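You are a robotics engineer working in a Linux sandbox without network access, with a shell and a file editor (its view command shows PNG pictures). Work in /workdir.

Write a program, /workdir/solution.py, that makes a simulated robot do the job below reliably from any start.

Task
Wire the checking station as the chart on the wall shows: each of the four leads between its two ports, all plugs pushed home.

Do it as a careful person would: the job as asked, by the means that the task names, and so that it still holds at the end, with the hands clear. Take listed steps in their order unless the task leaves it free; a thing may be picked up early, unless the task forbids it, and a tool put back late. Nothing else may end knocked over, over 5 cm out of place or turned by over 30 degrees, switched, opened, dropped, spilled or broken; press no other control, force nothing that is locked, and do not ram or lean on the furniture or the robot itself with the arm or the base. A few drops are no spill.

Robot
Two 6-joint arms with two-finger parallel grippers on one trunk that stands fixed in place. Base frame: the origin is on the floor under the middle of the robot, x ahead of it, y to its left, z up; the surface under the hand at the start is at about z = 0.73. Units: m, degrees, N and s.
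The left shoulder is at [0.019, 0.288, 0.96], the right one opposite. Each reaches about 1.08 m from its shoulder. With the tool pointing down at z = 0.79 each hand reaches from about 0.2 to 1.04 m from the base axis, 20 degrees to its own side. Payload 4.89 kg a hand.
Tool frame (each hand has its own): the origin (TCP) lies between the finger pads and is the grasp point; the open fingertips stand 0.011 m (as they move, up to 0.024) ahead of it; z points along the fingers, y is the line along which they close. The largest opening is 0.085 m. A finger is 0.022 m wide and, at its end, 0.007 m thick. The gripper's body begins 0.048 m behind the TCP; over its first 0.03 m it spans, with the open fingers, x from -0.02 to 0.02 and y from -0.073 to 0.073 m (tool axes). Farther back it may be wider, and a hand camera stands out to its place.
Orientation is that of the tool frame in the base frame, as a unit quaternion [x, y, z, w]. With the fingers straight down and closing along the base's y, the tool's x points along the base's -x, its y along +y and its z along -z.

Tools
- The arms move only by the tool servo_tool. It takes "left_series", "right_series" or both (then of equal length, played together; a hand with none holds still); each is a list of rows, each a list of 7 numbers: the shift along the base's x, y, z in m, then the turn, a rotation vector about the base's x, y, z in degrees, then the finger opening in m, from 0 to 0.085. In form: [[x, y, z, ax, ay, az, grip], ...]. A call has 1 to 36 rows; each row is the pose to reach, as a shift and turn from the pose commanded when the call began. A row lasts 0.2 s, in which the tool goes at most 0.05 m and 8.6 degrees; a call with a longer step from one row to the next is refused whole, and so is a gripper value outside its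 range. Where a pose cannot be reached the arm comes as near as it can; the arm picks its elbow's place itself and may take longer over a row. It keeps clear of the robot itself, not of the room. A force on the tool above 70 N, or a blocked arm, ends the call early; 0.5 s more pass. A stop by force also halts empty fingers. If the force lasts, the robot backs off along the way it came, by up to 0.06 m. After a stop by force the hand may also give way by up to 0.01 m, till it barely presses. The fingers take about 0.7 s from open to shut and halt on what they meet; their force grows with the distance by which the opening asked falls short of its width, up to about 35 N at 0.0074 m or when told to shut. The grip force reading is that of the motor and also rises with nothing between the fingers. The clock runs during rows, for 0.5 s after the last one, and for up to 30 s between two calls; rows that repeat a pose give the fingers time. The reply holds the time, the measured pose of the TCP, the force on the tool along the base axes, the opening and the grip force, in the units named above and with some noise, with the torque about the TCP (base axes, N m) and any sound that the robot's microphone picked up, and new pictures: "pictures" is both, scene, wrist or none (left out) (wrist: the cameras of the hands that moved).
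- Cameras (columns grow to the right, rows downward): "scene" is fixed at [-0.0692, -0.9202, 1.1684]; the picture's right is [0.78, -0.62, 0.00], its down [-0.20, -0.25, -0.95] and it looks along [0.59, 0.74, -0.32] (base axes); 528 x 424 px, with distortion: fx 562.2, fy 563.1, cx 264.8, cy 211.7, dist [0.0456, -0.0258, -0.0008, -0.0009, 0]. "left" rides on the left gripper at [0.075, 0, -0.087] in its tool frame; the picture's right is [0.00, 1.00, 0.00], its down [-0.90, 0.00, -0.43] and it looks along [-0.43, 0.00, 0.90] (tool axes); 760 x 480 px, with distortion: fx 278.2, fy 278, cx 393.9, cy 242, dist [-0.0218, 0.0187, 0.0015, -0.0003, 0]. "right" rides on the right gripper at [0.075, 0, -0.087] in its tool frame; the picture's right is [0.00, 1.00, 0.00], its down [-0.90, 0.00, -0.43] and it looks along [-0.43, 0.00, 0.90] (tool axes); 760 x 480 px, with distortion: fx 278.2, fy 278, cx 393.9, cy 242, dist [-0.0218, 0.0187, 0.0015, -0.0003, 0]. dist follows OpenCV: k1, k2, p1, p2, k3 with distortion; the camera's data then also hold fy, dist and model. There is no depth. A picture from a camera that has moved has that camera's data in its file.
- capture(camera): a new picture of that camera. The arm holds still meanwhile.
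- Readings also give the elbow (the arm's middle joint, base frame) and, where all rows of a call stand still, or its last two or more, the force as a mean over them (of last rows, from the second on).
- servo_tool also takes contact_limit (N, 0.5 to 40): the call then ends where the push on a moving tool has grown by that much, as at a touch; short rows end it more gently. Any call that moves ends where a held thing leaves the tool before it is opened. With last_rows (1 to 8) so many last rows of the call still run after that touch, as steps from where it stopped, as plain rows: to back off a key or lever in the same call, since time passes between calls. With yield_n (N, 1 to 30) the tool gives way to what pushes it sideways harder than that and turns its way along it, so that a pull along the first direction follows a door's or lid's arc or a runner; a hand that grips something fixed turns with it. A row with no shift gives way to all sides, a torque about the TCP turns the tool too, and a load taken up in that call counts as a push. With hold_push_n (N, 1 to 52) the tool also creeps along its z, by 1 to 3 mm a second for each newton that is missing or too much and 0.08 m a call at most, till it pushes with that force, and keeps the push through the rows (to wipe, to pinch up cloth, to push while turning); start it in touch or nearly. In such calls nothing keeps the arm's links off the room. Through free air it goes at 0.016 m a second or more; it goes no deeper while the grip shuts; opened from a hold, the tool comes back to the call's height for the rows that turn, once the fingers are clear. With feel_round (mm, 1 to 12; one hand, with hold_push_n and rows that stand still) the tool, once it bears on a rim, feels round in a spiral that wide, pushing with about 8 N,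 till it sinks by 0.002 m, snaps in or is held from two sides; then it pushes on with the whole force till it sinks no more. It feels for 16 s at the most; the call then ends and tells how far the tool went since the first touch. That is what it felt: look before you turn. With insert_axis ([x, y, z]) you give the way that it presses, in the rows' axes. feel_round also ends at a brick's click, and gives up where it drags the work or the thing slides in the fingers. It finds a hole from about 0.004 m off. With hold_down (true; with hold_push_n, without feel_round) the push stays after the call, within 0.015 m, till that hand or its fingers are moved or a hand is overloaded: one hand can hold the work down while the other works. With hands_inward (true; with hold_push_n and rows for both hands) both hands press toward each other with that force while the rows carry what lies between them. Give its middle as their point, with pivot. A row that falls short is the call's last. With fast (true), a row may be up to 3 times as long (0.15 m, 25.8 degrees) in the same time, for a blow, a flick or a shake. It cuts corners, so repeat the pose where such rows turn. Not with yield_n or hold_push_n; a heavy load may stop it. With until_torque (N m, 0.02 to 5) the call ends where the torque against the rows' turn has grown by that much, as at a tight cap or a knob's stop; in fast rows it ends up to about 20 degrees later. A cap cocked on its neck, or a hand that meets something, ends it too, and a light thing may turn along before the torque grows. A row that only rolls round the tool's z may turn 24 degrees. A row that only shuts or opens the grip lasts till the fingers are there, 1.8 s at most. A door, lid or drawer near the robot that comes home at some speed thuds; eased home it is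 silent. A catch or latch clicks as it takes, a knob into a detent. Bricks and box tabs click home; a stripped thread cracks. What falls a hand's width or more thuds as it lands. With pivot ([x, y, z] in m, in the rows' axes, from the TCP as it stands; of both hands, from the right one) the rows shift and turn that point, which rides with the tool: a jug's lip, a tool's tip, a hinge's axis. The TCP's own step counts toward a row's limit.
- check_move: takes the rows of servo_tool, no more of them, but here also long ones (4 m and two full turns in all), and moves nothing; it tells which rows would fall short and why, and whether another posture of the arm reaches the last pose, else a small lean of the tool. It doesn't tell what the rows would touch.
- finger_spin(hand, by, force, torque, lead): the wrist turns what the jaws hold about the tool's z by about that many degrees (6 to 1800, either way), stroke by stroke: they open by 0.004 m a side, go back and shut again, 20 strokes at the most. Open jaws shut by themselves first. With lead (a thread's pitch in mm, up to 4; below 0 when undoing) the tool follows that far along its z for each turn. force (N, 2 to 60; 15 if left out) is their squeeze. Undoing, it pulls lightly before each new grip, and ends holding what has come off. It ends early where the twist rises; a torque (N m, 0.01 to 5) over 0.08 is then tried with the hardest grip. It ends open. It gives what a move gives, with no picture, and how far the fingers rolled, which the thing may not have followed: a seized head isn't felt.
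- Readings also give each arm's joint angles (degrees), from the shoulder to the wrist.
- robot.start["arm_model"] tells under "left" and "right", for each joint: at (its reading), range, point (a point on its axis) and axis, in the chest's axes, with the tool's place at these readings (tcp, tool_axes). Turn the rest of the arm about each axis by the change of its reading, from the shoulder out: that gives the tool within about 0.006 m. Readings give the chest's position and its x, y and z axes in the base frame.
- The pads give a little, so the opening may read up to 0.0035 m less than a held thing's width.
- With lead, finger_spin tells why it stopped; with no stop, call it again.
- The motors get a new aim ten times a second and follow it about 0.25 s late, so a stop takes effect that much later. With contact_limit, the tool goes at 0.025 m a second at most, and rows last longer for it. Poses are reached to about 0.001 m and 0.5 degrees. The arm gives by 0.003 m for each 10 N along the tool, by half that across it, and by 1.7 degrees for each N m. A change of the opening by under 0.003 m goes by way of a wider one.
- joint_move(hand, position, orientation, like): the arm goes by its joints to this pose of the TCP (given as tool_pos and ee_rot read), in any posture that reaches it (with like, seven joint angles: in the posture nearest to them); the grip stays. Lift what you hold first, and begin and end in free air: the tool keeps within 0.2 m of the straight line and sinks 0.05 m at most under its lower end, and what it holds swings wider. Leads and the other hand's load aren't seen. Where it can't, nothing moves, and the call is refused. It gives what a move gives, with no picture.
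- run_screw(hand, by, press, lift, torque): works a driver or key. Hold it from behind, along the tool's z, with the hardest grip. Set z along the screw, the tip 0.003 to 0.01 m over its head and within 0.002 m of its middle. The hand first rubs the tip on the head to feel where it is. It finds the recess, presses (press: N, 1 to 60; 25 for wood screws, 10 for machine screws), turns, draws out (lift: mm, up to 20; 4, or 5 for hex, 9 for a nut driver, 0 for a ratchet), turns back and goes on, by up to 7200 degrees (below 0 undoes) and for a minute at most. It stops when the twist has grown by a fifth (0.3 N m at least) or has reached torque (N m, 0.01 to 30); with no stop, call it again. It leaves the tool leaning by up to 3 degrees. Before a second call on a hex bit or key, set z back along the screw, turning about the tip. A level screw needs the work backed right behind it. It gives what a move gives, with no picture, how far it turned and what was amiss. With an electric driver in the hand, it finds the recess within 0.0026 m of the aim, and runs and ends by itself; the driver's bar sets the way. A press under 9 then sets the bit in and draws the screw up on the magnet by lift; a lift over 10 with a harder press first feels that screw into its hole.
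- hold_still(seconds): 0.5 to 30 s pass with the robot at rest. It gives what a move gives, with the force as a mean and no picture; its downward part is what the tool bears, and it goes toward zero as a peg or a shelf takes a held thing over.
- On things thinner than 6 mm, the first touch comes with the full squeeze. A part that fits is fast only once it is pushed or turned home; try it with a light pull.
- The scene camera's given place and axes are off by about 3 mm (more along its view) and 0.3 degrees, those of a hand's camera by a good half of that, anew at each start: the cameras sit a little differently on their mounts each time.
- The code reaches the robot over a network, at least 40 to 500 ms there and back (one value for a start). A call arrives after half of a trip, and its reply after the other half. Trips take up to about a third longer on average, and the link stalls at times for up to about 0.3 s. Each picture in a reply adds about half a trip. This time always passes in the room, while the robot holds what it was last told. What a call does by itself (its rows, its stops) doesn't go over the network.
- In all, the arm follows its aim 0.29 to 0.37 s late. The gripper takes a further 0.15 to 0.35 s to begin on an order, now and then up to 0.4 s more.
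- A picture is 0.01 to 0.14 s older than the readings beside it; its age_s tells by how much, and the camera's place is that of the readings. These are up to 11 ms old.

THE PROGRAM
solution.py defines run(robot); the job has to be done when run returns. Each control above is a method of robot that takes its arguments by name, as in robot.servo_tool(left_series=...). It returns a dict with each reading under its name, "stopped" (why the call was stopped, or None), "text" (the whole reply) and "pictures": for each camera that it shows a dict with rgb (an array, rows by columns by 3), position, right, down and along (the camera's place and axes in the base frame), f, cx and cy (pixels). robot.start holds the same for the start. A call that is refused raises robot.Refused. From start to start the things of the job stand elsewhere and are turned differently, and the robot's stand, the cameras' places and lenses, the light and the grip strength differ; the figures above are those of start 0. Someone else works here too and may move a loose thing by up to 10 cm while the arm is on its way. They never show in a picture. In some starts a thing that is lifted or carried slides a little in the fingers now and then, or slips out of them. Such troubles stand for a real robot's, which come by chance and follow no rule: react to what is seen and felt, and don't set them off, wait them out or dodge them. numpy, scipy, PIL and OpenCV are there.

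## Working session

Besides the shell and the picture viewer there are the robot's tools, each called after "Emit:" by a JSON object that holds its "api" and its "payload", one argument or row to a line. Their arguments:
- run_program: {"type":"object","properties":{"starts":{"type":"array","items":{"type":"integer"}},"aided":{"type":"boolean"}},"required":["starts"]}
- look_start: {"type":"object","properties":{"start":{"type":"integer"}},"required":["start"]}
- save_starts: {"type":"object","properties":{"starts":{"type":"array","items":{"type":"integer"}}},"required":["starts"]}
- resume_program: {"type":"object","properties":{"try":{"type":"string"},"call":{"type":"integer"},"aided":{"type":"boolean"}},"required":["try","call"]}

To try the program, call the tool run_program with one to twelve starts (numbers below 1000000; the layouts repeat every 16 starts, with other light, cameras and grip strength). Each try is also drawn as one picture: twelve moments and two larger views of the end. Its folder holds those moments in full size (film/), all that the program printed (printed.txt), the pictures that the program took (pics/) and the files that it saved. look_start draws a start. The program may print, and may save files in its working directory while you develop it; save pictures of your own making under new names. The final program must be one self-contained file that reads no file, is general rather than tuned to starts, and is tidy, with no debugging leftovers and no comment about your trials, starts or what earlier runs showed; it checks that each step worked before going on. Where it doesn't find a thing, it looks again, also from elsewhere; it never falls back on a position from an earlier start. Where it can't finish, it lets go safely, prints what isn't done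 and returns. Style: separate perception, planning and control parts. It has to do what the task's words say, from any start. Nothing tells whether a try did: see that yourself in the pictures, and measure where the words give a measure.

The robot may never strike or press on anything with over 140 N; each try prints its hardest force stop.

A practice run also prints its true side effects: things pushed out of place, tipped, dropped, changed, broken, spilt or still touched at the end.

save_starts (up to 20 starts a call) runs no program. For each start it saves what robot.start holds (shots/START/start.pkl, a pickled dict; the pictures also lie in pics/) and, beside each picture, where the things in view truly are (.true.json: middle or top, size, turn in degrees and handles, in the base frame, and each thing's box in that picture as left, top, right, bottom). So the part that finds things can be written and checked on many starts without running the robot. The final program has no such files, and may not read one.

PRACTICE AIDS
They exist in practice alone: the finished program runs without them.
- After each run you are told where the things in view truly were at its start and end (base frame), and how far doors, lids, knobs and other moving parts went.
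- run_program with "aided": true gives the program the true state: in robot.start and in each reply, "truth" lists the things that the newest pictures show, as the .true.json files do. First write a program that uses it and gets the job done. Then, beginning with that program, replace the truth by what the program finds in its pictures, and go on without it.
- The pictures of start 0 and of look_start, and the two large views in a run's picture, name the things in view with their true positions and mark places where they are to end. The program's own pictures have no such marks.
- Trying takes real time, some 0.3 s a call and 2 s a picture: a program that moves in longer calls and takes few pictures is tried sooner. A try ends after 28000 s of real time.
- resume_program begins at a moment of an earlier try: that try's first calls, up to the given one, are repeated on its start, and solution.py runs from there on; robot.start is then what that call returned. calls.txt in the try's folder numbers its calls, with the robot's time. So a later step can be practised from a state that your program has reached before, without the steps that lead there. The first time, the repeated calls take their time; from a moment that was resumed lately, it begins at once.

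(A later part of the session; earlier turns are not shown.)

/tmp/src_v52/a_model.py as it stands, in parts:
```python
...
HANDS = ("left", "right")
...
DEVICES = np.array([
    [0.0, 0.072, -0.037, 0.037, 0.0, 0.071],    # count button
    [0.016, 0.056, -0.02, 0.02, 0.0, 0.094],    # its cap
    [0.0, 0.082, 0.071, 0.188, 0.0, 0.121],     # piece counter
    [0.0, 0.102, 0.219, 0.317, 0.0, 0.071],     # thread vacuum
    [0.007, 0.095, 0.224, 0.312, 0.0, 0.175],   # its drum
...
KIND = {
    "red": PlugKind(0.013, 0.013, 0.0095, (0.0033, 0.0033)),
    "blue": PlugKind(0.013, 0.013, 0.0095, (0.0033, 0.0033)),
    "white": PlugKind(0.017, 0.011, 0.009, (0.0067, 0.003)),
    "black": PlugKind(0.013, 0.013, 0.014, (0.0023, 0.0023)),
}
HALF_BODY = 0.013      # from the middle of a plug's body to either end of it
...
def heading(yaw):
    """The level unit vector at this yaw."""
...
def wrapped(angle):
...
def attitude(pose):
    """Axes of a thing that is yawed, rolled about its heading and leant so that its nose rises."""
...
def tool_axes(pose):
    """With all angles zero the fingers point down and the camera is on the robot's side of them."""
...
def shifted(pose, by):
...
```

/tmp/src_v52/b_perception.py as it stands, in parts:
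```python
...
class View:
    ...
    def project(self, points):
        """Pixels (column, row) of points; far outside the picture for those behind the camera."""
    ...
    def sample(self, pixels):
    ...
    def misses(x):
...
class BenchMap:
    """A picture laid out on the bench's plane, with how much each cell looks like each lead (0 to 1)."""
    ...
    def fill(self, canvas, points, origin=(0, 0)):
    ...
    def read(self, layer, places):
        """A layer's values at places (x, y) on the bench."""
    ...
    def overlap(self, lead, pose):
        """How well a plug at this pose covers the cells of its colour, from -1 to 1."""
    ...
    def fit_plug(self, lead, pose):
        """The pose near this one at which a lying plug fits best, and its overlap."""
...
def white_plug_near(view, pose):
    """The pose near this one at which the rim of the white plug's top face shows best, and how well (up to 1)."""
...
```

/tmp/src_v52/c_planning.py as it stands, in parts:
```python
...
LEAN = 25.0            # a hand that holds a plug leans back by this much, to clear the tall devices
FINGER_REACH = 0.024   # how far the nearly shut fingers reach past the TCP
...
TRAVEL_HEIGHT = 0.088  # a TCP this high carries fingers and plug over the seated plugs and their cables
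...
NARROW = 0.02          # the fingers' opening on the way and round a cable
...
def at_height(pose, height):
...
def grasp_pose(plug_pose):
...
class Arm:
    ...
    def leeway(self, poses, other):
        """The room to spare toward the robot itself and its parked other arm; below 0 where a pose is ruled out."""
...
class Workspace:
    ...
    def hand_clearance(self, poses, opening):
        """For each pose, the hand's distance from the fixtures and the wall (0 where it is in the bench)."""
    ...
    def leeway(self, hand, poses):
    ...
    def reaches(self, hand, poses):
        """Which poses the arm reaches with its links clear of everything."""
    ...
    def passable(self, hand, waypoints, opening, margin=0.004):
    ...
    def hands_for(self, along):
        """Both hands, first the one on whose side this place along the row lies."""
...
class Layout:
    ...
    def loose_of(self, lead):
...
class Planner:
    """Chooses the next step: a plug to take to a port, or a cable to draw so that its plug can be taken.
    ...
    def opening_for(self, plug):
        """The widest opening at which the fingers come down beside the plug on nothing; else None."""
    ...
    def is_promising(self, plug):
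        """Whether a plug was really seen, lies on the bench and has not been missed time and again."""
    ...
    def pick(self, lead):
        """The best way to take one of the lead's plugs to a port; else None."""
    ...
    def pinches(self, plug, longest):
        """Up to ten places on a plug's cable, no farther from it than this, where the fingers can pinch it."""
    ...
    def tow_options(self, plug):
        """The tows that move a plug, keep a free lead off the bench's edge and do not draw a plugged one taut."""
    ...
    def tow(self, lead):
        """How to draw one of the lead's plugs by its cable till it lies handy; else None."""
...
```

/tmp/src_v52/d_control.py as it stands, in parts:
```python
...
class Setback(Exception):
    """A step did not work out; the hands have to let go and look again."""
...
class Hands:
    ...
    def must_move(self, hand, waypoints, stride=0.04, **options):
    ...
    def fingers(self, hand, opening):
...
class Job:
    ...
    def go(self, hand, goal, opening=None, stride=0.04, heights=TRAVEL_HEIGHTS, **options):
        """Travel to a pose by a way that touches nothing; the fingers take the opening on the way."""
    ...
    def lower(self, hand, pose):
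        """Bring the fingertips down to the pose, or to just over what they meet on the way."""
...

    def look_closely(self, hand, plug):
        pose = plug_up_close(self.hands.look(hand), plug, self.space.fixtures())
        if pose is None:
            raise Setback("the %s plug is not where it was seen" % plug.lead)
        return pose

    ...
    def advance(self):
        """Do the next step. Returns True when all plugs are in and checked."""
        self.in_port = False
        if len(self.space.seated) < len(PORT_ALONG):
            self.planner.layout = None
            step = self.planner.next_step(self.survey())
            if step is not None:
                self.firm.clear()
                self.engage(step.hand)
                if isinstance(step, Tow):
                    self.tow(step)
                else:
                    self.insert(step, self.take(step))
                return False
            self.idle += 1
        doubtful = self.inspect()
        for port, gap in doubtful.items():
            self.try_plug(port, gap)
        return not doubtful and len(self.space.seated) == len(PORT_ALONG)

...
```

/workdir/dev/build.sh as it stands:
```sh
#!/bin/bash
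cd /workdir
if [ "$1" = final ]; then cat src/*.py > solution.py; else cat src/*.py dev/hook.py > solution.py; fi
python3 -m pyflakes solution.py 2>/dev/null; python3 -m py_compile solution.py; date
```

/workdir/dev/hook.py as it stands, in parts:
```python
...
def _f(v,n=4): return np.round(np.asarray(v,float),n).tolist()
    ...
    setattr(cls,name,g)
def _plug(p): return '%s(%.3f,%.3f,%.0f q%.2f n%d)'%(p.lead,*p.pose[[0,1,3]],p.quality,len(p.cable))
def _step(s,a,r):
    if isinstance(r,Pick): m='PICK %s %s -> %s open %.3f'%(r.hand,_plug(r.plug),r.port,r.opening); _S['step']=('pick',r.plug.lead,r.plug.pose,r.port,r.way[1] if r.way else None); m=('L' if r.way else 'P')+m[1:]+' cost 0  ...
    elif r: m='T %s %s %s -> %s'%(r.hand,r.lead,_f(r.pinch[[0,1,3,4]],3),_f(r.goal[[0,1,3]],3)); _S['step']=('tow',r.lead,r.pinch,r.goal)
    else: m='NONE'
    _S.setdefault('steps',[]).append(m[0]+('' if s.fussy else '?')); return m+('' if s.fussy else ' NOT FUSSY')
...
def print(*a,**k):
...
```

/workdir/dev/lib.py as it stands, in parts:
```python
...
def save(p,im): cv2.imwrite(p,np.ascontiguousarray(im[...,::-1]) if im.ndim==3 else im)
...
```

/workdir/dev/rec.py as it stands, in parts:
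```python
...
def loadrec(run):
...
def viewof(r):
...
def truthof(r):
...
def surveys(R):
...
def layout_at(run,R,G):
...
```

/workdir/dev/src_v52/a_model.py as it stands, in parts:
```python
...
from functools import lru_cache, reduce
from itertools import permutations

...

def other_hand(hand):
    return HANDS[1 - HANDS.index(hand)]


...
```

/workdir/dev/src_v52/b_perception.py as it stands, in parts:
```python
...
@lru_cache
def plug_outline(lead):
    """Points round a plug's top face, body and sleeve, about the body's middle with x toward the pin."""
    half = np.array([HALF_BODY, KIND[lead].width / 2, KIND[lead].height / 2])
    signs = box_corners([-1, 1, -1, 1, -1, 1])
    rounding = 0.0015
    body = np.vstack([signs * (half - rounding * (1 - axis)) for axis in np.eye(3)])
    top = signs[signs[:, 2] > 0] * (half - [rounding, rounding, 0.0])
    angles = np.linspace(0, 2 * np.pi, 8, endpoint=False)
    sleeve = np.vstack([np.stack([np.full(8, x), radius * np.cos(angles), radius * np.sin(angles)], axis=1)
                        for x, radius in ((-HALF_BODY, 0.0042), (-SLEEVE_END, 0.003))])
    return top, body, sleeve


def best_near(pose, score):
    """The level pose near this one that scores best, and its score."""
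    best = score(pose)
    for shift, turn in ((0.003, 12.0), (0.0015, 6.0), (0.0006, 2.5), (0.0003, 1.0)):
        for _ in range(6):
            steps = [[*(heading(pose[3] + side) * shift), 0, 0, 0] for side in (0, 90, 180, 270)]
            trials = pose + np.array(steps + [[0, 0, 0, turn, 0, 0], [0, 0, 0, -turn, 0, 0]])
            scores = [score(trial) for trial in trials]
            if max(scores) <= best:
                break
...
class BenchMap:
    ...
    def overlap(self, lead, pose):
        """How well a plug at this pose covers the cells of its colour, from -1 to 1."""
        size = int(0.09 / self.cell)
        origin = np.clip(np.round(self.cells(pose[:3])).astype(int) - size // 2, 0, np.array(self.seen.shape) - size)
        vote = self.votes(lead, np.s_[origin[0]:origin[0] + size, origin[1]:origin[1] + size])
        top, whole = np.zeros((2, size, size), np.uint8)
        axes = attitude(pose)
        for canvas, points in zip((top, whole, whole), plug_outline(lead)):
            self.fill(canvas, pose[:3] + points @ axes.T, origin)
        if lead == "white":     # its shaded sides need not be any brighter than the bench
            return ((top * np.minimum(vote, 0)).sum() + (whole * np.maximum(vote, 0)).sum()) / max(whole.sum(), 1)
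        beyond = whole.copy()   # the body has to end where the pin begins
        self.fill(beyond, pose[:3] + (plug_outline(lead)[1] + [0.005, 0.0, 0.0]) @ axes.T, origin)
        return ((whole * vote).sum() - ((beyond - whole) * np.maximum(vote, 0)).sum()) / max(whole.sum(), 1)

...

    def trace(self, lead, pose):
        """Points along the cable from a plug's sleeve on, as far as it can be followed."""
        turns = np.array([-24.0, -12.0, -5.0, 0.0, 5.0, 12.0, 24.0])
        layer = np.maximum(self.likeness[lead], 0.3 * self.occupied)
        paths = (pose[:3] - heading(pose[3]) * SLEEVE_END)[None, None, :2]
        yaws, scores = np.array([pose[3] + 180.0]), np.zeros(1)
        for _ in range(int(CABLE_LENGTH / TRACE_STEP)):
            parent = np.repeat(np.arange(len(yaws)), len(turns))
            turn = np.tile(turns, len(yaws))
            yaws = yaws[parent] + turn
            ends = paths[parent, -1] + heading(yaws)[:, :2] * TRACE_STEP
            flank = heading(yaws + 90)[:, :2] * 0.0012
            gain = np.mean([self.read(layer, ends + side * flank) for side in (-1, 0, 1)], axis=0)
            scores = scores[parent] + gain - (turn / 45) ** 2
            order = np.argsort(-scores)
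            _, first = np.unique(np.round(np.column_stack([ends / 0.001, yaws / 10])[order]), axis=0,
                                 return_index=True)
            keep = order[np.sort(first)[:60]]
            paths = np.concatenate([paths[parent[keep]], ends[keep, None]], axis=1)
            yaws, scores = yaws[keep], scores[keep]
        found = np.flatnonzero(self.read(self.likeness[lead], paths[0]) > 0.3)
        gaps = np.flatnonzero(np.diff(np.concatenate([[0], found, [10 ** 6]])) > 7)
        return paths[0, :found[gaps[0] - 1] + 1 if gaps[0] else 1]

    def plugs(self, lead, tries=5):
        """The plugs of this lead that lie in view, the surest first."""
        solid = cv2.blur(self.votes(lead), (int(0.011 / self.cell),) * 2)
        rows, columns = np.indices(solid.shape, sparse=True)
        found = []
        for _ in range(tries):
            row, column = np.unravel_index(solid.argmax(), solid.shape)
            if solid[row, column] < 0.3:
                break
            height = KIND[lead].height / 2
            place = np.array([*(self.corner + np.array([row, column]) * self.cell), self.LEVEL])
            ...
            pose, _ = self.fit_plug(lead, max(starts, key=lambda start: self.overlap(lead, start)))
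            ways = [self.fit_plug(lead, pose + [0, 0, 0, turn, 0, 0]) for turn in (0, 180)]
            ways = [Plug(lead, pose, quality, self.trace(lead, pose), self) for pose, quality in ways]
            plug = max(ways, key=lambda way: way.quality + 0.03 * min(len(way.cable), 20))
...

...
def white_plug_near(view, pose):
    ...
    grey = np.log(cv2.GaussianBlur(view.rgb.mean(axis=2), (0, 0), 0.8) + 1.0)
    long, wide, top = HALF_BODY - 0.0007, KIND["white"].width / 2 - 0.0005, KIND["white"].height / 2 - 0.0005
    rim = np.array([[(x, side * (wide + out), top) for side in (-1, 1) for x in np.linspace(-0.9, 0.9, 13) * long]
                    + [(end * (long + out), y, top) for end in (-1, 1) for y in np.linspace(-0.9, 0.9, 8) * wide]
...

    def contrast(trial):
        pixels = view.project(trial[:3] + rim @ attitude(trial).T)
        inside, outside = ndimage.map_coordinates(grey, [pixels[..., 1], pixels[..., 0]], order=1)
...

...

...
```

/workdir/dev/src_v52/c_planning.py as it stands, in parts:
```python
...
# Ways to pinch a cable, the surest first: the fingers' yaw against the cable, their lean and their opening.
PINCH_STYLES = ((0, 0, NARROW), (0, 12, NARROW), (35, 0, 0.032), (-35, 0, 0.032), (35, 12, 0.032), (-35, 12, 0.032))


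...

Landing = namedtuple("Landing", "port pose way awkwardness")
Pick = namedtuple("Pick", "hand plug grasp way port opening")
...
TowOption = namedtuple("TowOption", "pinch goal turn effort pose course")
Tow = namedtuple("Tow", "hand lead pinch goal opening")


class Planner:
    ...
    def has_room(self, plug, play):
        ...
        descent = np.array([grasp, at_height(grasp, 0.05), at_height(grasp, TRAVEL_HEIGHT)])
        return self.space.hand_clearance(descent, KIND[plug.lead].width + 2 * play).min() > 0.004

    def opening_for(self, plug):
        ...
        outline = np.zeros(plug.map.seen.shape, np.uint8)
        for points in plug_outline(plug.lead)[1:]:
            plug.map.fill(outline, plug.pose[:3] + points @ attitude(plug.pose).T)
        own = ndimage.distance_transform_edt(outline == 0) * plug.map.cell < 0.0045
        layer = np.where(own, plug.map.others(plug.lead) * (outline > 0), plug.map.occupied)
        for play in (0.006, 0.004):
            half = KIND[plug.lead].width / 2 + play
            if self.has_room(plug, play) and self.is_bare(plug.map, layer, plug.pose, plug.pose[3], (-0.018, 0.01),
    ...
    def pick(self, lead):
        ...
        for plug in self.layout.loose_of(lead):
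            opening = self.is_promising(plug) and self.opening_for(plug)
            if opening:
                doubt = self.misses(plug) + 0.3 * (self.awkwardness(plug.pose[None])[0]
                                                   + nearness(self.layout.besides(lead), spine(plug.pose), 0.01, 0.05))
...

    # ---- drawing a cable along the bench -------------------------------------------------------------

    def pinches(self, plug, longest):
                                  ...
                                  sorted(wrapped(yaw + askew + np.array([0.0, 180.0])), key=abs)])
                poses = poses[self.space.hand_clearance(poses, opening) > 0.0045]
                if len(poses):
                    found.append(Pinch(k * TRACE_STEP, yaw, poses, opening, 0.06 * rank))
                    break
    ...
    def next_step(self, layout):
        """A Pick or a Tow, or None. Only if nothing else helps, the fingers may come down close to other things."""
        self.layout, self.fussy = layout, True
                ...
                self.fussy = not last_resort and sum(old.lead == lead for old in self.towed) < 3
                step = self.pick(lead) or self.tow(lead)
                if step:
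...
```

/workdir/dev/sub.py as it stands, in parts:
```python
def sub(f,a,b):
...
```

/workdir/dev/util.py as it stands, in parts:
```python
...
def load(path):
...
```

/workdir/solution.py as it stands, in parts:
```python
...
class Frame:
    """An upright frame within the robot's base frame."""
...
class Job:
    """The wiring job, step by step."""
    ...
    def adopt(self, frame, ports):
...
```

View /tmp/a.png

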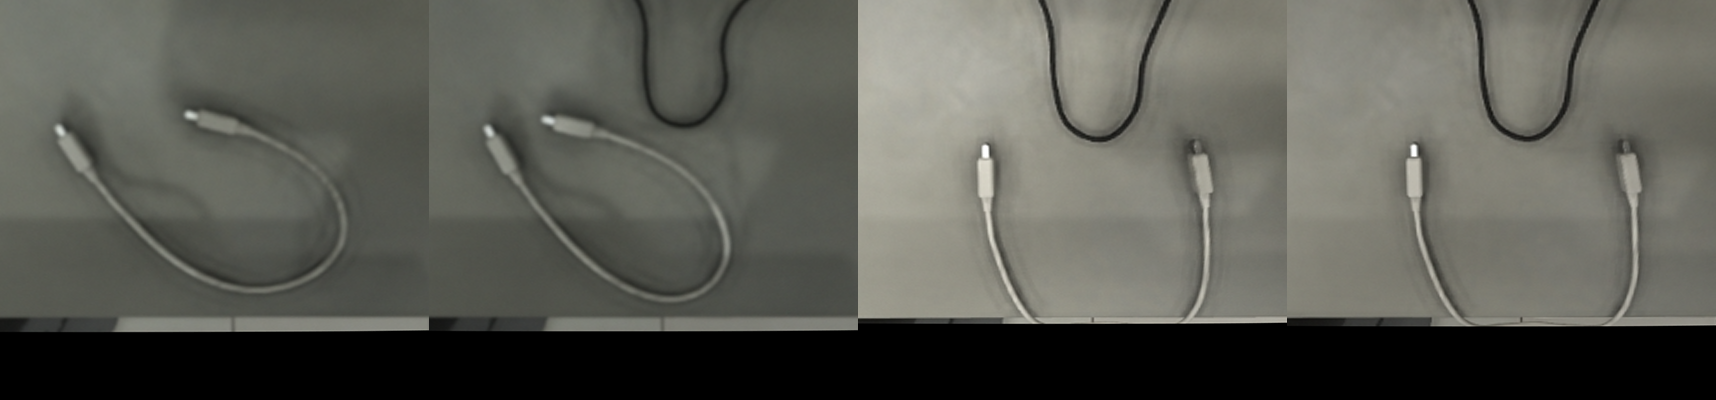

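```bash
cd /workdir; cat dev/exp.sh dev/expbase.py; echo ----; cat dev/exp_lift.py | head -40; echo ---; cat dev/lib.py dev/sub.py; tail -5 runs/026_start177/calls.txt | cut -c1-200; ls runs/026_start177 | head; grep -n 'look ' runs/026_start182/log.txt | tail -32 | cut -c1-60 | head -14
```

```text
#!/bin/bash
# dev/exp.sh file : solution.py = src + experiment
cd /workdir; cat src/*.py dev/expbase.py $1 > solution.py; python3 -m py_compile solution.py

def _f(v,n=4): return np.round(np.asarray(v,float),n).tolist()
def setup(robot,origin,yaw=0.0,grip={}):
    H=Hands(robot); H.frame=Frame(origin,yaw); H.grip.update(grip); return H
def show(H,hand,tag=''):
    p=H.pose(hand); R=H.reading
    print(tag,_f(p[:3]*1e3,1),_f(p[3:],1),'F',_f(H.force(hand),1),'w%.1f'%(H.width(hand)*1e3),R.get('heard') or '',(R['stopped'] or '')[20:70],[l[-28:] for l in R['text'].split('\n') if 'went since' in l] or '')
def truth(H,hand,tag='T'):
    reply=H.robot.capture(camera=hand); pose=H.pose(hand)
    T=[t for t in reply.get('truth',[]) if 'plug' in t['name']]
    if not T: print('no truth'); return
    t=min(T,key=lambda t:np.linalg.norm(H.frame.local(t['centre'])-pose[:3]))
    print(tag,t['name'][:5],_f(H.frame.local(t['centre'])*1e3,1),t['yaw']+90,t['tilt'])
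_LOG=open('log.txt','w')
import builtins, traceback
def print(*a): builtins.print(*a,file=_LOG,flush=True)
def start0(robot):
    J=Job(robot); H=J.hands
    J.adopt(Frame((0.5554,-0.4286,0.7296),0.08),{p:np.array([0,y,PORT_HEIGHT]) for p,y in zip(PORT_ALONG,[0.0001, 0.1014, 0.1571, 0.2687, 0.3793, 0.4331, 0.4868, 0.5874])})
    H.mounts={'left': np.array([-0.0011, 0.0002, -0.0025, 0.1507, 0.1978, 0.0556]), 'right': np.array([-0.0025, 0.0021, -0.0035, 0.0555, 0.0848, -0.0613])}
    return J,H
def fake(lead,x,y,yaw): return Plug(lead,np.array([x,y,KIND[lead].height/2,yaw,0,0]),1,np.zeros((5,2)),None)
----

def _rel(J,hand,lead,tag,S=None):
    r=J.hands.robot.capture(camera='scene'); pose=J.hands.pose(hand); u=heading(pose[3])
    for t in r.get('truth',[]):
        if t['name'].startswith(lead) and 'plug' in t['name']:
            c=J.hands.frame.local(t['centre']); d=c-pose[:3]
            if np.linalg.norm(d)>.03: _p('REL',tag,lead,'ahead %.3f side %.3f z %.3f'%(d@u,np.cross(u,d)[2],c[2]),'at',_f(c[:2],3),'want',S is not None and _f(S[:2],3),'yaw %.0f tilt %s'%(wrapped(t['yaw']+90),t['tilt']),t['foot_top_z'])
def _wire(s):
    s.find_station(); s.measure_ports(); H=s.hands
    for lead,first,yaw in (('black','piece counter BUTTON',75),('red','power unit LIGHT',-75),('white','power unit COUNTER',70),('blue','power unit VACUUM',65)):
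        P=s.planner; P.layout=L=s.survey(); P.fussy=True
        for plug in L.loose_of(lead)[::-1 if yaw<0 else 1][::-1 if lead in('white',) else 1]:
            op=P.opening_for(plug); hand=op and s.space.carrier(plug.pose,None,first,op)
            if hand: break
        else: _p('REL no pick',lead); continue
        pick=Pick(hand,plug,None,first,op,0); _S['step']=('pick',lead,plug.pose,first,None); s.engage(hand); h=s.take(pick)
        p=H.pose(hand); top=at_height(p,.44); H.must_move(hand,[top],.02,contact_limit=6); _rel(s,hand,lead,'top')
        u=heading(yaw); pivot=np.array([-.11,s.space.ports[first][1],0]); S=pivot-.26*u
        over=np.array([*(S+.06*u)[:2],.44,yaw,LEAN,0]); H.must_move(hand,[over],.02,contact_limit=6); _rel(s,hand,lead,'over',S); _rel(s,hand,lead,'over',S)
        H.must_move(hand,[at_height(over,.35)],.02,contact_limit=6); _rel(s,hand,lead,'touch',S)
        mid=np.array([*(S+.21*u)[:2],.25,yaw,LEAN,0]); H.must_move(hand,[mid],.02,contact_limit=6); _rel(s,hand,lead,'mid',S)
        end=np.array([-.08,pivot[1],.12,yaw/2,LEAN,0]); H.must_move(hand,[end],.02,contact_limit=6); _rel(s,hand,lead,'end',S)
        s.insert(pick,h); _rel(s,hand,lead,'in',S)
        P.layout=L=s.survey(); st=P.work_on(lead); _p('REL second',_plug(L.loose_of(lead)[0]),type(st).__name__)
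        if isinstance(st,Pick): _S['step']=('pick',lead,st.plug.pose,st.port,None); s.engage(st.hand); s.insert(st,s.take(st))
    s.survey(); return False
Job.wire=_wire
_S['steps']=[]
---
import glob,pickle,json,time
exec(''.join(open(f).read() for f in sorted(glob.glob('/workdir/src/*.py'))))
def save(p,im): cv2.imwrite(p,np.ascontiguousarray(im[...,::-1]) if im.ndim==3 else im)
def paint(m,plugs=(),extra=()):
    L=m.likeness; im=np.zeros(m.seen.shape+(3,),np.float32)+np.where(m.seen,90,40)[...,None]
    for k,c in (('white',(255,255,255)),('black',(0,0,0)),('red',(255,0,0)),('blue',(0,90,255))):
        im=im*(1-L[k][...,None])+L[k][...,None]*np.array(c)
    im=np.ascontiguousarray(im.astype(np.uint8))
    px=lambda P:np.round(((np.asarray(P)[...,:2]-m.corner)/m.cell)[...,::-1]).astype(np.int32)
    for p in plugs:
        h=cv2.convexHull(np.round(m.cells(p.pose[:3]+plug_outline(p.lead)[1]@attitude(p.pose).T)[:,::-1]).astype(np.int32))
        cv2.polylines(im,[h],True,(0,255,0),1); cv2.polylines(im,[px([p.pose[:3],p.pose[:3]+heading(p.pose[3])*.03])],False,(255,255,0),1)
        for q in px(p.cable)[::2]: cv2.circle(im,tuple(int(v) for v in q),1,(0,255,0),-1)
    for e in extra: cv2.polylines(im,[px(e)],False,(255,0,255),2)
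    return im
def sub(f,a,b):
    s=open(f).read(); assert s.count(a)==1,(f,a,s.count(a)); open(f,'w').write(s.replace(a,b))
A,B,C,D=['/workdir/src/'+n for n in ('a_model.py','b_perception.py','c_planning.py','d_control.py')]
H='/workdir/dev/hook.py'
444 1207.0 s servo_tool
445 1207.2 s capture
446 1208.6 s servo_tool
447 1213.5 s servo_tool
448 1215.1 s servo_tool
calls.txt
film
film.png
log.txt
pics
printed.txt
rec.pkl
solution.py
267:   #209 look 50 left look_closely
285:   #224 look 51 left _push2
293:   #229 look 52 left bench_from
295:   #231 look 53 right bench_from
300:   #234 look 54 left look_closely
314:   #245 look 55 left _push2
322:   #250 look 56 left bench_from
324:   #252 look 57 right bench_from
330:   #256 look 58 right inspect
332:   #258 look 59 right inspect
334:   #260 look 60 right inspect
339:   #265 look 61 left inspect
341:   #267 look 62 left inspect
343:   #269 look 63 left inspect
```

```bash
cd /workdir; export OMP_NUM_THREADS=1; cat > /tmp/q.py <<'E'
exec(open('/workdir/dev/rec.py').read())
for run,g in (('026_start177',17),('026_start182',11)):
    R=loadrec(run); G=surveys(R)[g]; space,L=layout_at(run,R,G); P=Planner(space); P.layout=L; P.fussy=False
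    for p in L.loose:
        g=grasp_pose(p.pose)
        print(run,np.round(p.pose,3),round(p.quality,2),len(p.cable),'opening',P.opening_for(p),'leeway',[np.round(space.leeway(h,np.array([g,at_height(g,.088),at_height(g,.44)])),3) for h in HANDS])
        pins=P.pinches(p,.335); print('  pinches',len(pins),'options',len(P.tow_options(p)))
        for q in pins: print('    ',round(q.length,3),np.round(q.poses[0,:4],3),[np.round(space.leeway(h,q.poses),3) for h in HANDS])
    # reach map
    for lean,yaws in ((0,(0,90,-90,180)),(25,(0,45,90,-45,-90,135,-135,180))):
      for yaw in yaws:
        xs=np.arange(-.29,-.1,.01); out=[]
        for y in (-.05,.1,.2,.3,.4):
            poses=np.array([[x,y,.027,yaw,lean,0] for x in xs]); ok=np.max([space.leeway(h,poses) for h in HANDS],axis=0)>0
            out.append(round(xs[ok.argmax()],2) if ok.any() else None)
        print(lean,yaw,[float(o) if o else None for o in out])
E
python3 /tmp/q.py
```

```text
026_start177 [-1.67e-01  1.20e-01  6.00e-03  7.25e+01  0.00e+00  0.00e+00] 0.37 84 opening 0.029 leeway [array([-0.057, -0.048, -1.   ]), array([-1.   , -0.024,  0.173])]
  pinches 10 options 143
     0.016 [-1.8000e-01  8.1000e-02  2.5000e-02  6.9166e+01] [array([-0.021, -0.021]), array([-0.017, -0.017])]
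     0.048 [-1.9300e-01  5.2000e-02  2.5000e-02  5.8335e+01] [array([-0.044, -0.045]), array([-1., -1.])]
     0.08 [-2.1400e-01  2.8000e-02  2.5000e-02  3.8501e+01] [array([-0.069, -0.07 ]), array([-1., -1.])]
     0.112 [-2.4200e-01  1.3000e-02  2.5000e-02  1.4014e+01] [array([-0.097, -0.097]), array([-1., -1.])]
     0.144 [-2.7300e-01  1.8000e-02  2.5000e-02 -3.4493e+01] [array([-0.12, -1.  ]), array([-1., -1.])]
     0.176 [-2.8900e-01  4.4000e-02  2.5000e-02 -7.9511e+01] [array([-0.108, -0.108]), array([-1., -1.])]
     0.208 [-2.8500e-01  7.5000e-02  2.5000e-02  6.7665e+01] [array([-0.099, -0.099]), array([-1., -1.])]
     0.24 [-2.68e-01  1.03e-01  2.50e-02  5.35e+01] [array([-0.086, -0.086]), array([-1., -1.])]
     0.272 [-2.4600e-01  1.2600e-01  2.5000e-02  4.2667e+01] [array([-0.058, -0.058]), array([-1., -1.])]
     0.312 [-2.1600e-01  1.5100e-01  2.5000e-02  3.5998e+01] [array([-0.02, -0.02]), array([-0.023, -0.023])]
026_start177 [-1.89e-01  1.64e-01  6.00e-03  3.05e+01  0.00e+00  0.00e+00] 0.59 7 opening 0.029 leeway [array([-0.105, -0.099, -0.078]), array([-1.   , -1.   ,  0.167])]
  pinches 0 options 0
0 0 [-0.16, -0.16, -0.22, -0.29, -0.29]
0 90 [-0.16, -0.16, -0.22, -0.29, -0.29]
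0 -90 [-0.16, -0.16, -0.22, -0.29, -0.29]
0 180 [None, None, -0.22, -0.27, -0.28]
25 0 [None, None, -0.12, -0.2, -0.19]
25 45 [-0.11, None, -0.11, -0.19, -0.23]
25 90 [-0.21, -0.15, -0.16, -0.22, -0.29]
25 -45 [None, -0.13, -0.24, -0.23, -0.22]
25 -90 [-0.15, -0.22, -0.29, -0.29, -0.29]
25 135 [None, -0.23, -0.25, -0.29, -0.29]
25 -135 [-0.22, -0.28, -0.29, -0.29, -0.29]
25 180 [None, None, -0.29, -0.29, -0.29]
026_start182 [-2.02e-01 -1.80e-02  6.00e-03  9.50e+00  0.00e+00  0.00e+00] 0.37 19 opening 0.029 leeway [array([-0.128, -0.144, -1.   ]), array([-1., -1., -1.])]
  pinches 6 options 152
     0.016 [-0.242 -0.024  0.025  2.832] [array([-0.093, -0.093]), array([-1., -1.])]
     0.024 [-0.25  -0.023  0.025  1.166] [array([-0.099, -0.099]), array([-1., -1.])]
     0.032 [-0.258 -0.024  0.025 -0.5  ] [array([-0.106, -1.   ]), array([-1., -1.])]
     0.04 [-0.266 -0.024  0.025 -3.   ] [array([-0.111, -1.   ]), array([-1., -1.])]
     0.048 [-0.274 -0.023  0.025 -8.834] [array([-0.116, -1.   ]), array([-1., -1.])]
     0.056 [ -0.282  -0.021   0.025 -14.67 ] [array([-0.119, -1.   ]), array([-1., -1.])]
026_start182 [-0.206  0.128  0.006  5.5    0.     0.   ] 0.37 6 opening 0.029 leeway [array([-0.074, -0.085, -0.077]), array([-1.   , -1.   ,  0.178])]
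  pinches 0 options 0
0 0 [-0.15, -0.19, -0.29, -0.29, -0.29]
0 90 [-0.15, -0.19, -0.29, -0.29, -0.29]
0 -90 [-0.15, -0.19, -0.29, -0.29, -0.29]
0 180 [None, None, -0.26, -0.27, -0.29]
25 0 [None, None, -0.2, -0.2, -0.19]
25 45 [None, None, -0.13, -0.23, -0.22]
25 90 [-0.18, -0.15, -0.19, -0.29, -0.29]
25 -45 [None, -0.18, -0.23, -0.22, -0.23]
25 -90 [-0.16, -0.29, -0.29, -0.29, -0.29]
25 135 [-0.16, -0.24, -0.28, -0.29, -0.29]
25 -135 [-0.23, -0.29, -0.29, -0.29, -0.29]
25 180 [None, None, -0.29, -0.29, -0.29]
```

```bash
cd /workdir; export OMP_NUM_THREADS=1; cat > /tmp/e.py <<'E'
exec(open('/workdir/dev/sub.py').read())
sub(A,'''def other_hand(hand):''','''def section(lead, pose):
    """The width and height of a plug's body as it lies; a plug whose pose has a roll stands on its edge."""
    width, height = KIND[lead].width, KIND[lead].height
    return (height, width) if pose[5] else (width, height)


def other_hand(hand):''')
sub(B,'''def plug_outline(lead):
    """Points round a plug's top face, body and sleeve, about the body's middle with x toward the pin."""
    half = np.array([HALF_BODY, KIND[lead].width / 2, KIND[lead].height / 2])
''','''def plug_shape(width, height):
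    """Points round a plug's top face, body and sleeve, about the body's middle with x toward the pin."""
    half = np.array([HALF_BODY, width / 2, height / 2])
''')
sub(B,'''    return top, body, sleeve

''','''    return top, body, sleeve


def on_plug(pose, points):
    """Points given about the middle of a lying plug, put in its place."""
    return pose[:3] + points @ np.array([heading(pose[3]), heading(pose[3] + 90.0), (0.0, 0.0, 1.0)])


def plug_outline(lead, pose):
    return [on_plug(pose, points) for points in plug_shape(*section(lead, pose))]

''')
sub(B,'''        axes = attitude(pose)
        for canvas, points in zip((top, whole, whole), plug_outline(lead)):
            self.fill(canvas, pose[:3] + points @ axes.T, origin)
''','''        outline = plug_outline(lead, pose)
        for canvas, points in zip((top, whole, whole), outline):
            self.fill(canvas, points, origin)
''')
sub(B,'''pose[:3] + (plug_outline(lead)[1] + [0.005, 0.0, 0.0]) @ axes.T, origin)''','''outline[1] + 0.005 * heading(pose[3]), origin)''')
sub(B,'''    long, wide, top = HALF_BODY - 0.0007, KIND["white"].width / 2 - 0.0005, KIND["white"].height / 2 - 0.0005
''','''    long, (wide, top) = HALF_BODY - 0.0007, np.array(section("white", pose)) / 2 - 0.0005
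''')
sub(B,'''view.project(trial[:3] + rim @ attitude(trial).T)''','''view.project(on_plug(trial, rim))''')
sub(C,'''        for points in plug_outline(plug.lead)[1:]:
            plug.map.fill(outline, plug.pose[:3] + points @ attitude(plug.pose).T)
''','''        for points in plug_outline(plug.lead, plug.pose)[1:]:
            plug.map.fill(outline, points)
''')
E
python3 /tmp/e.py
cat > /tmp/q.py <<'E'
from multiprocessing import Pool
exec(open('/workdir/dev/rec.py').read())
def one(run):
    out=[]
    try: R=loadrec(run)
    except Exception: return out
    seen=[]
    for i,r in enumerate(R):
        if r['who'] not in('bench_from','look_closely') or not r['truth']: continue
        v=None
        for n,p,yaw,tilt,t in truthof(r):
            if n!='white' or t['foot_top_z'][0]>.7315 or t['foot_top_z'][1]>.749: continue
            edge=t['foot_top_z'][1]>.745
            if abs(p[1]-r['pose'][1])>(.3 if r['who']=='bench_from' else .04): continue
            if any(w==r['who'] and np.linalg.norm(p-q)<.005 for w,q in seen) and not (edge and len(seen)<14): continue
            seen.append((r['who'],p))
            v=v or viewof(r)
            b=BenchMap(v,DEVICES,(p[0]-.09,p[0]+.09,p[1]-.09,p[1]+.09))
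            if b.read(b.seen.astype(np.float32),p[None,:2])[0]<.9: continue
            res=[]
            for z,roll in ((.0055,0),(.0085,90)):
                st=[np.array([*(p[:2]+heading(a)[:2]*s),z,a,0,roll]) for a in np.arange(0,360,15.) for s in (0,.002)]
                pose,q=b.fit_plug('white',max(st,key=lambda s:b.overlap('white',s)))
                res+=[q,white_plug_near(v,pose)[1]]
            out.append((run,i,r['who'],edge,*res))
    return out
runs=[d.split('/')[-1] for d in sorted(glob.glob('/workdir/runs/02[2-6]*')+glob.glob('/workdir/runs/01[7-9]*')+glob.glob('/workdir/runs/020*'))]
res=sum(Pool(2).map(one,runs),[]); pickle.dump(res,open('/tmp/edge.pkl','wb'))
for who in('bench_from','look_closely'):
  for e in (False,True):
    X=np.array([r[4:] for r in res if r[2]==who and r[3]==e]).reshape(-1,4)
    print(who,'edge' if e else 'flat',len(X),{r[0] for r in res if r[2]==who and r[3]==e} if e else '')
    if len(X):
        for n,c in (('qflat',X[:,0]),('qedge',X[:,2]),('dq',X[:,2]-X[:,0]),('rimflat',X[:,1]),('rimedge',X[:,3]),('drim',X[:,3]-X[:,1])): print('   ',n,np.round(np.percentile(c,[0,2,10,50,90,98,100]),2))
E
time python3 /tmp/q.py
```

```text
bench_from flat 145 
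    qflat [-0.51  0.52  0.64  0.71  0.77  0.78  0.79]
    qedge [-0.37  0.61  0.76  0.83  0.87  0.9   0.93]
    dq [0.04 0.07 0.08 0.12 0.16 0.17 0.19]
    rimflat [0.05 0.73 0.84 0.9  0.93 0.95 0.95]
    rimedge [0.05 0.52 0.55 0.6  0.63 0.64 0.67]
    drim [-0.34 -0.32 -0.31 -0.3  -0.27 -0.21  0.01]
bench_from edge 32 {'024_start171', '026_start191', '026_start182', '026_start177', '024_start165'}
    qflat [0.07 0.08 0.12 0.33 0.6  0.73 0.74]
    qedge [0.23 0.23 0.37 0.61 0.75 0.86 0.88]
    dq [0.09 0.11 0.15 0.24 0.33 0.37 0.37]
    rimflat [0.33 0.33 0.41 0.64 0.85 0.9  0.9 ]
    rimedge [0.57 0.58 0.61 0.79 0.88 0.92 0.96]
    drim [-0.28 -0.28 -0.26  0.18  0.37  0.45  0.45]
look_closely flat 98 
    qflat [-0.42  0.36  0.52  0.65  0.75  0.77  0.77]
    qedge [-0.26  0.4   0.61  0.73  0.78  0.85  0.87]
    dq [-0.06 -0.02  0.03  0.07  0.11  0.14  0.18]
    rimflat [0.07 0.83 0.86 0.91 0.94 0.96 0.97]
    rimedge [0.07 0.55 0.59 0.65 0.69 0.72 0.73]
    drim [-0.35 -0.32 -0.3  -0.26 -0.2  -0.12 -0.  ]
look_closely edge 5 {'024_start171', '024_start165', '026_start191', '026_start177'}
    qflat [0.32 0.33 0.37 0.53 0.56 0.57 0.57]
    qedge [0.37 0.39 0.45 0.68 0.83 0.83 0.83]
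    dq [0.04 0.04 0.04 0.24 0.27 0.27 0.27]
    rimflat [0.29 0.3  0.37 0.61 0.86 0.86 0.86]
    rimedge [0.51 0.52 0.55 0.66 0.8  0.84 0.85]
    drim [-0.34 -0.33 -0.3   0.16  0.36  0.42  0.43]
real	0m21.435s
user	0m33.185s
sys	0m5.357s
```

```bash
cd /workdir; export OMP_NUM_THREADS=1; cat > /tmp/q2.py <<'E'
exec(open('/workdir/dev/rec.py').read())
res=[r for r in pickle.load(open('/tmp/edge.pkl','rb')) if r[3]]
ims=[]; done=set(); cnt={}
for r in res:
    run,i=r[:2]; R=loadrec(run); rec=R[i]; v=viewof(rec)
    T=[(p,t) for n,p,yaw,tilt,t in truthof(rec) if n=='white' and .745<t['foot_top_z'][1]<=.749 and t['foot_top_z'][0]<=.7315 and abs(p[1]-rec['pose'][1])<=(.3 if rec['who']=='bench_from' else .04)]
    k=cnt[(run,i)]=cnt.get((run,i),-1)+1; p,t=T[min(k,len(T)-1)]
    c=.0006; x,y=np.meshgrid(np.arange(.045,-.045,-c)+p[0],np.arange(.045,-.045,-c)+p[1],indexing='ij')
    im=v.sample(v.project(np.stack([x,y,x*0+.008],-1))).clip(0,255).astype(np.uint8)[:150,:150].copy()
    cv2.putText(im,'%s:%d t%d'%(run[-3:],i,t['tilt']),(1,10),0,.36,(255,255,0),1); cv2.putText(im,'q%.2f %.2f r%.2f %.2f'%(r[4],r[6],r[5],r[7]),(1,146),0,.36,(255,255,0),1); ims.append(im)
while len(ims)%10: ims.append(ims[0]*0)
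save('/tmp/a.png',np.vstack([np.hstack(ims[k:k+10]) for k in range(0,len(ims),10)]))
E
python3 /tmp/q2.py
```

```text
(no output)
```

View /tmp/a.png

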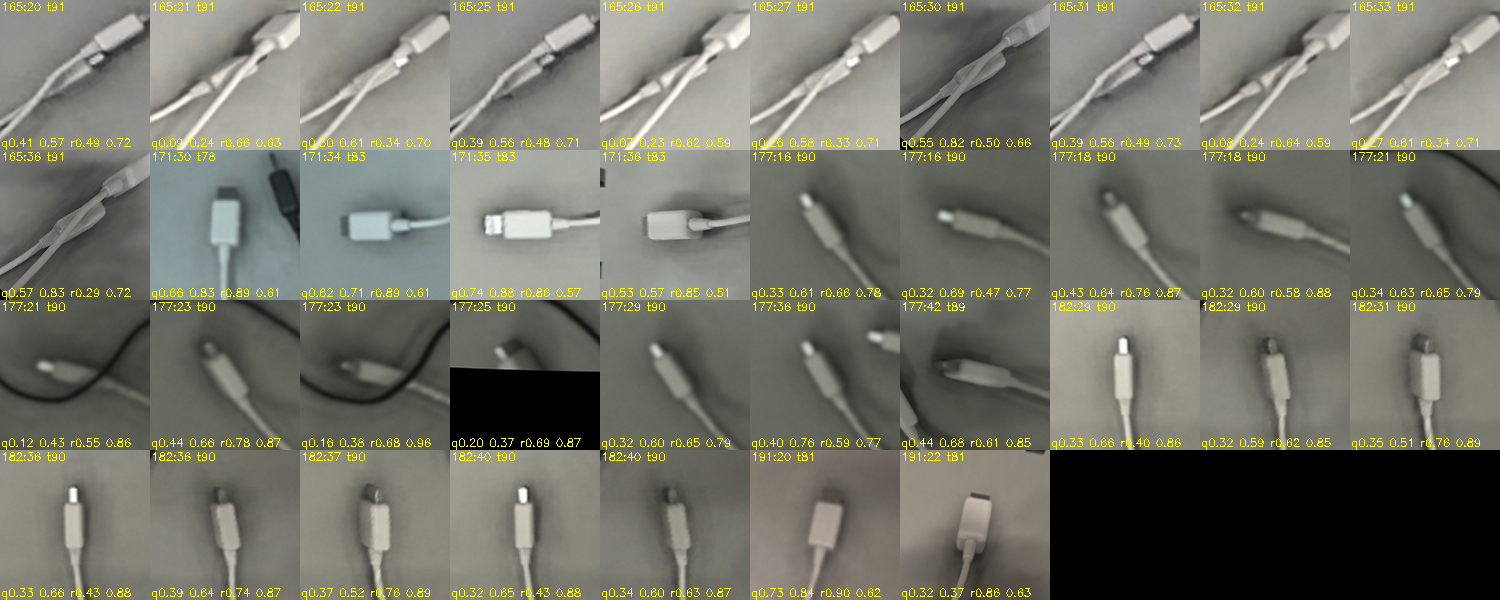

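```bash
cd /workdir; export OMP_NUM_THREADS=1; cat > /tmp/e.py <<'E'
exec(open('/workdir/dev/sub.py').read())
sub(B,'''            ways = [self.fit_plug(lead, pose + [0, 0, 0, turn, 0, 0]) for turn in (0, 180)]
''','''            if lead == "white":
                pose = self.flat_or_on_edge(pose)
            ways = [self.fit_plug(lead, pose + [0, 0, 0, turn, 0, 0]) for turn in (0, 180)]
''')
sub(B,'''    def trace(self, lead, pose):''','''    def flat_or_on_edge(self, flat):
        """This pose of the white plug, or the one on its narrow edge if the rim of its top face speaks for that."""
        on_edge, _ = self.fit_plug("white", np.array([*flat[:2], KIND["white"].width / 2, flat[3], 0.0, 90.0]))
        wide, narrow = (white_plug_near(self.view, pose)[1] for pose in (flat, on_edge))
        return on_edge if narrow > max(wide + 0.03, 0.68) else flat

    def trace(self, lead, pose):''')
sub(C,'''PINCH_STYLES = ((0, 0, NARROW), (0, 12, NARROW), (35, 0, 0.032), (-35, 0, 0.032), (35, 12, 0.032), (-35, 12, 0.032))
''','''PINCH_STYLES = ((0, 0, NARROW), (0, 12, NARROW), (35, 0, 0.032), (-35, 0, 0.032), (35, 12, 0.032), (-35, 12, 0.032),
                (0, LEAN, NARROW), (35, LEAN, 0.032), (-35, LEAN, 0.032))
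''')
sub(C,'''                poses = poses[self.space.hand_clearance(poses, opening) > 0.0045]
                if len(poses):
''','''                poses = poses[self.space.hand_clearance(poses, opening) > 0.0045]
                if len(poses) and any(self.space.reaches(hand, poses).any() for hand in HANDS):
''')
sub(C,'''Landing = namedtuple(''','''def tipping(plug_pose, turn, roll):
    """The hand's way to grip a plug on its edge by the top, roll it and draw back from it; turn is 0 or 180."""
    reach = FINGER_REACH + 0.003        # from the TCP to the plug's middle

    def holding(height, angle, back=0.0):
        pose = np.array([*plug_pose[:2], height, wrapped(plug_pose[3] + turn), 0.0, angle])
        return shifted(pose, -tool_axes(pose)[:, 2] * (reach + back))

    rolling = [holding(0.0135, angle) for angle in np.linspace(0.0, roll, 5)]
    return [holding(plug_pose[2], 0.0), *rolling, holding(0.0135, roll, 0.03), holding(TRAVEL_HEIGHT - reach, 0.0)]


Landing = namedtuple(''')
sub(C,'''Tow = namedtuple("Tow", "hand lead pinch goal opening")
''','''Tow = namedtuple("Tow", "hand lead pinch goal opening")
Tip = namedtuple("Tip", "hand plug way opening")
''')
sub(C,'''            opening = self.is_promising(plug) and self.opening_for(plug)
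            if opening:
                doubt''','''            opening = not plug.pose[5] and self.is_promising(plug) and self.opening_for(plug)
            if opening:
                doubt''')
sub(C,'''        return self.space.hand_clearance(descent, KIND[plug.lead].width + 2 * play).min() > 0.004''','''        return self.space.hand_clearance(descent, section(plug.lead, plug.pose)[0] + 2 * play).min() > 0.004''')
sub(C,'''            half = KIND[plug.lead].width / 2 + play''','''            half = section(plug.lead, plug.pose)[0] / 2 + play''')
sub(C,'''    # ---- drawing a cable along the bench ---''','''    def tip(self, lead):
        """How to tip over a plug that stands on its edge, the other way round after a miss; else None."""
        for plug in self.layout.loose_of(lead):
            opening = plug.pose[5] and self.is_promising(plug) and self.opening_for(plug)
            if not opening:
                continue
            side = (-1) ** self.misses(plug)
            for roll, turn, hand in product((60 * side, -60 * side, 50 * side, -50 * side), (0, 180),
                                            self.space.hands_for(plug.pose[1])):
                way = tipping(plug.pose, turn, -roll if turn else roll)
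                if self.space.passable(hand, way, KIND[lead].height + 0.004):
                    return Tip(hand, plug, way, opening)
        return None

    # ---- drawing a cable along the bench ---''')
sub(C,'''step = self.pick(lead) or self.tow(lead)''','''step = self.pick(lead) or self.tip(lead) or self.tow(lead)''')
sub(C,'''"""A Pick or a Tow, or None. Only if''','''"""A Pick, Tip or Tow, or None. Only if''')
sub(A,'from itertools import permutations','from itertools import permutations, product')
sub(D,'''    def look_closely(self, hand, plug):''','''    def tip_over(self, tip):
        """Roll a plug that stands on its edge till it falls flat."""
        hand, hands, (grip, *rolling, back, up) = tip.hand, self.hands, tip.way
        thickness = KIND[tip.plug.lead].height
        self.planner.missed.append(tip.plug.pose)
        self.go(hand, at_height(grip, TRAVEL_HEIGHT), tip.opening)
        self.lower(hand, grip)
        hands.fingers(hand, 0.0)
        if abs(hands.width(hand) - thickness) > 0.002:
            raise Setback("the fingers do not hold the %s plug by its flat sides" % tip.plug.lead)
        hands.must_move(hand, rolling, 0.005, contact_limit=self.TUG)
        hands.fingers(hand, thickness + 0.004)
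        hands.must_move(hand, [back, up], 0.01)

    def look_closely(self, hand, plug):''')
sub(D,'''                    self.tow(step)
''','''                    self.tow(step)
                elif isinstance(step, Tip):
                    self.tip_over(step)
''')
sub(H,'''    elif r: m='T ''','''    elif isinstance(r,Tip): m='R %s %s roll %s'%(r.hand,_plug(r.plug),_f(r.way[-3][3:],0)); _S['step']=('pick',r.plug.lead,r.plug.pose,None,None)
    elif r: m='T ''')
sub(H,'''def _plug(p): return '%s(%.3f,%.3f,%.0f q%.2f n%d)'%(p.lead,''','''def _plug(p): return '%s(%.3f,%.3f,%.0f q%.2f n%d)'%(p.lead+('EDGE' if p.pose[5] else ''),''')
E
python3 /tmp/e.py
cat > /tmp/q.py <<'E'
exec(open('/workdir/dev/rec.py').read())
np.set_printoptions(suppress=True,precision=3,linewidth=200)
for run,g in (('026_start177',1),('026_start177',17),('026_start182',4),('026_start182',11)):
    R=loadrec(run); G=surveys(R)[g]; space,L=layout_at(run,R,G); P=Planner(space); P.layout=L
    for p in L.loose_of('white'): print(run,g,p.pose,round(p.quality,2),len(p.cable))
    t=time.time(); st=P.pick('white') or P.tip('white') or P.tow('white'); print(type(st).__name__,st and (st.hand,st.way[-3] if isinstance(st,Tip) else (st.pinch,st.goal)),round(time.time()-t,1))
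P.layout=L
for x in (-.2,-.14,-.08):
  for y in (-.1,.1,.3,.5,.7):
    print(x,y,[ ''.join(h[0] if any(space.passable(h,tipping(np.array([x,y,.0085,yaw,0,90]),t,r*(-1 if t else 1)),.015) for t in (0,180)) else '.' for r in (60,-60,50,-50) for h in HANDS) for yaw in (0,45,90,135)])
E
python3 /tmp/q.py
```

```text
026_start177 1 [-0.165  0.07   0.009 75.     0.    90.   ] 0.68 84
026_start177 1 [-0.185  0.166  0.009 34.     0.    90.   ] 0.61 84
Tip ('right', array([-0.172,  0.147,  0.027, 34.   ,  0.   , 60.   ])) 0.2
026_start177 17 [-0.168  0.12   0.009 80.     0.    90.   ] 0.72 84
026_start177 17 [-0.186  0.168  0.009 30.5    0.    90.   ] 0.65 84
Tip ('right', array([-0.174,  0.148,  0.027, 30.5  ,  0.   , 60.   ])) 0.2
026_start182 4 [-0.202  0.13   0.009  0.     0.    90.   ] 0.67 19
026_start182 4 [-0.201 -0.017  0.009 12.     0.    90.   ] 0.59 19
Tip ('right', array([ -0.202,   0.154,   0.027,   0.   ,   0.   , -60.   ])) 0.1
026_start182 11 [-0.202  0.13   0.009 -1.     0.    90.   ] 0.67 19
026_start182 11 [-0.201 -0.016  0.009  9.5    0.    90.   ] 0.62 19
Tip ('right', array([ -0.201,   0.154,   0.027,  -1.   ,   0.   , -60.   ])) 0.1
-0.2 -0.1 ['........', '........', '........', '........']
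-0.2 0.1 ['........', '........', '........', '........']
-0.2 0.3 ['...r..lr', '.....r..', '........', 'l...l...']
-0.2 0.5 ['l...lr..', '........', 'lr..lr..', 'lr..lr..']
-0.2 0.7 ['........', '........', '........', '........']
-0.14 -0.1 ['.r.r.r.r', '.r...r..', '.r...r..', '........']
-0.14 0.1 ['.r.r.rlr', '........', '........', '........']
-0.14 0.3 ['lr.rlrlr', '.......r', '........', '....l...']
-0.14 0.5 ['l.lrlrlr', '........', '........', '........']
-0.14 0.7 ['l.l.lrl.', '........', '........', 'l...l...']
-0.08 -0.1 ['.r...r.r', '.r...r..', '........', '...r...r']
-0.08 0.1 ['...r.rlr', '...r...r', '........', '........']
-0.08 0.3 ['.r.r.rlr', '...r...r', '......l.', '........']
-0.08 0.5 ['l.l.lrlr', '........', '.......r', '..l...l.']
-0.08 0.7 ['..l.l.l.', '........', '........', 'l...l.l.']
```

```bash
cd /workdir; cat > dev/resume.py <<'E'

# ---- resume from a recorded state (development only) ----
def _resume(s):
    model,chest,R=_pk.loads(_REC0)
    s.hands.robot.start.setdefault('arm_model',model)
    s.hands.mounts=_MOUNTS; s.adopt(Frame(*_FRAME),_PORTS); s.space.seated=set(_SEATED)
Job.find_station=_resume; Job.measure_ports=lambda s:None
_S['steps']=[]
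E
cat > dev/resume.sh <<'E'
#!/bin/bash
# dev/resume.sh run call [extra file]: solution.py that goes on from that call of the run
cd /workdir; dev/build.sh >/dev/null; cat dev/resume.py >> solution.py
python3 - "$1" "$2" >> solution.py <<'P'
import sys,pickle,numpy as np
model,chest,R=pickle.load(open('/workdir/runs/%s/rec.pkl'%sys.argv[1],'rb')); n=int(sys.argv[2])
r=[r for r in R if r['n']>=n and r['ports']]; r=r[0] if r else R[-1]
M={h:[q for q in R if q['hand']==h][-1]['mount'].tolist() for h in('left','right')}
print('_REC0=_pk.dumps((None,None,None))')
print('_MOUNTS={k:np.array(v) for k,v in %r.items()}'%M)
print('_FRAME=(%r,%r)'%(r['origin'].tolist(),r['yaw']))
print('_PORTS={k:np.array(v) for k,v in %r.items()}'%{k:v.tolist() for k,v in r['ports'].items()})
print('_SEATED=%r'%sorted(r['seated']))
P
[ -n "$3" ] && cat $3 >> solution.py
python3 -m py_compile solution.py
E
chmod +x dev/resume.sh; dev/resume.sh 026_start177 428; tail -6 solution.py | cut -c1-200
```

```text
_S['steps']=[]
_REC0=_pk.dumps((None,None,None))
_MOUNTS={k:np.array(v) for k,v in {'left': [4.619300272935094e-05, -9.22454506255556e-05, 0.0021818850099469232, 0.15317840342635317, -0.05827165069844055, -0.13190225434859737], 'right': [0.001041450
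_FRAME=([0.5048722119456611, -0.42956590546503925, 0.7300067184830973],0.07930247858083314)
_PORTS={k:np.array(v) for k,v in {'count button OUT': [0.0, -9.240248510770511e-06, 0.042], 'piece counter BUTTON': [0.0, 0.10196984629934645, 0.042], 'piece counter POWER': [0.0, 0.15797793301071117,
_SEATED=['count button OUT', 'light panel POWER', 'piece counter BUTTON', 'power unit LIGHT', 'power unit VACUUM', 'thread vacuum POWER']
```

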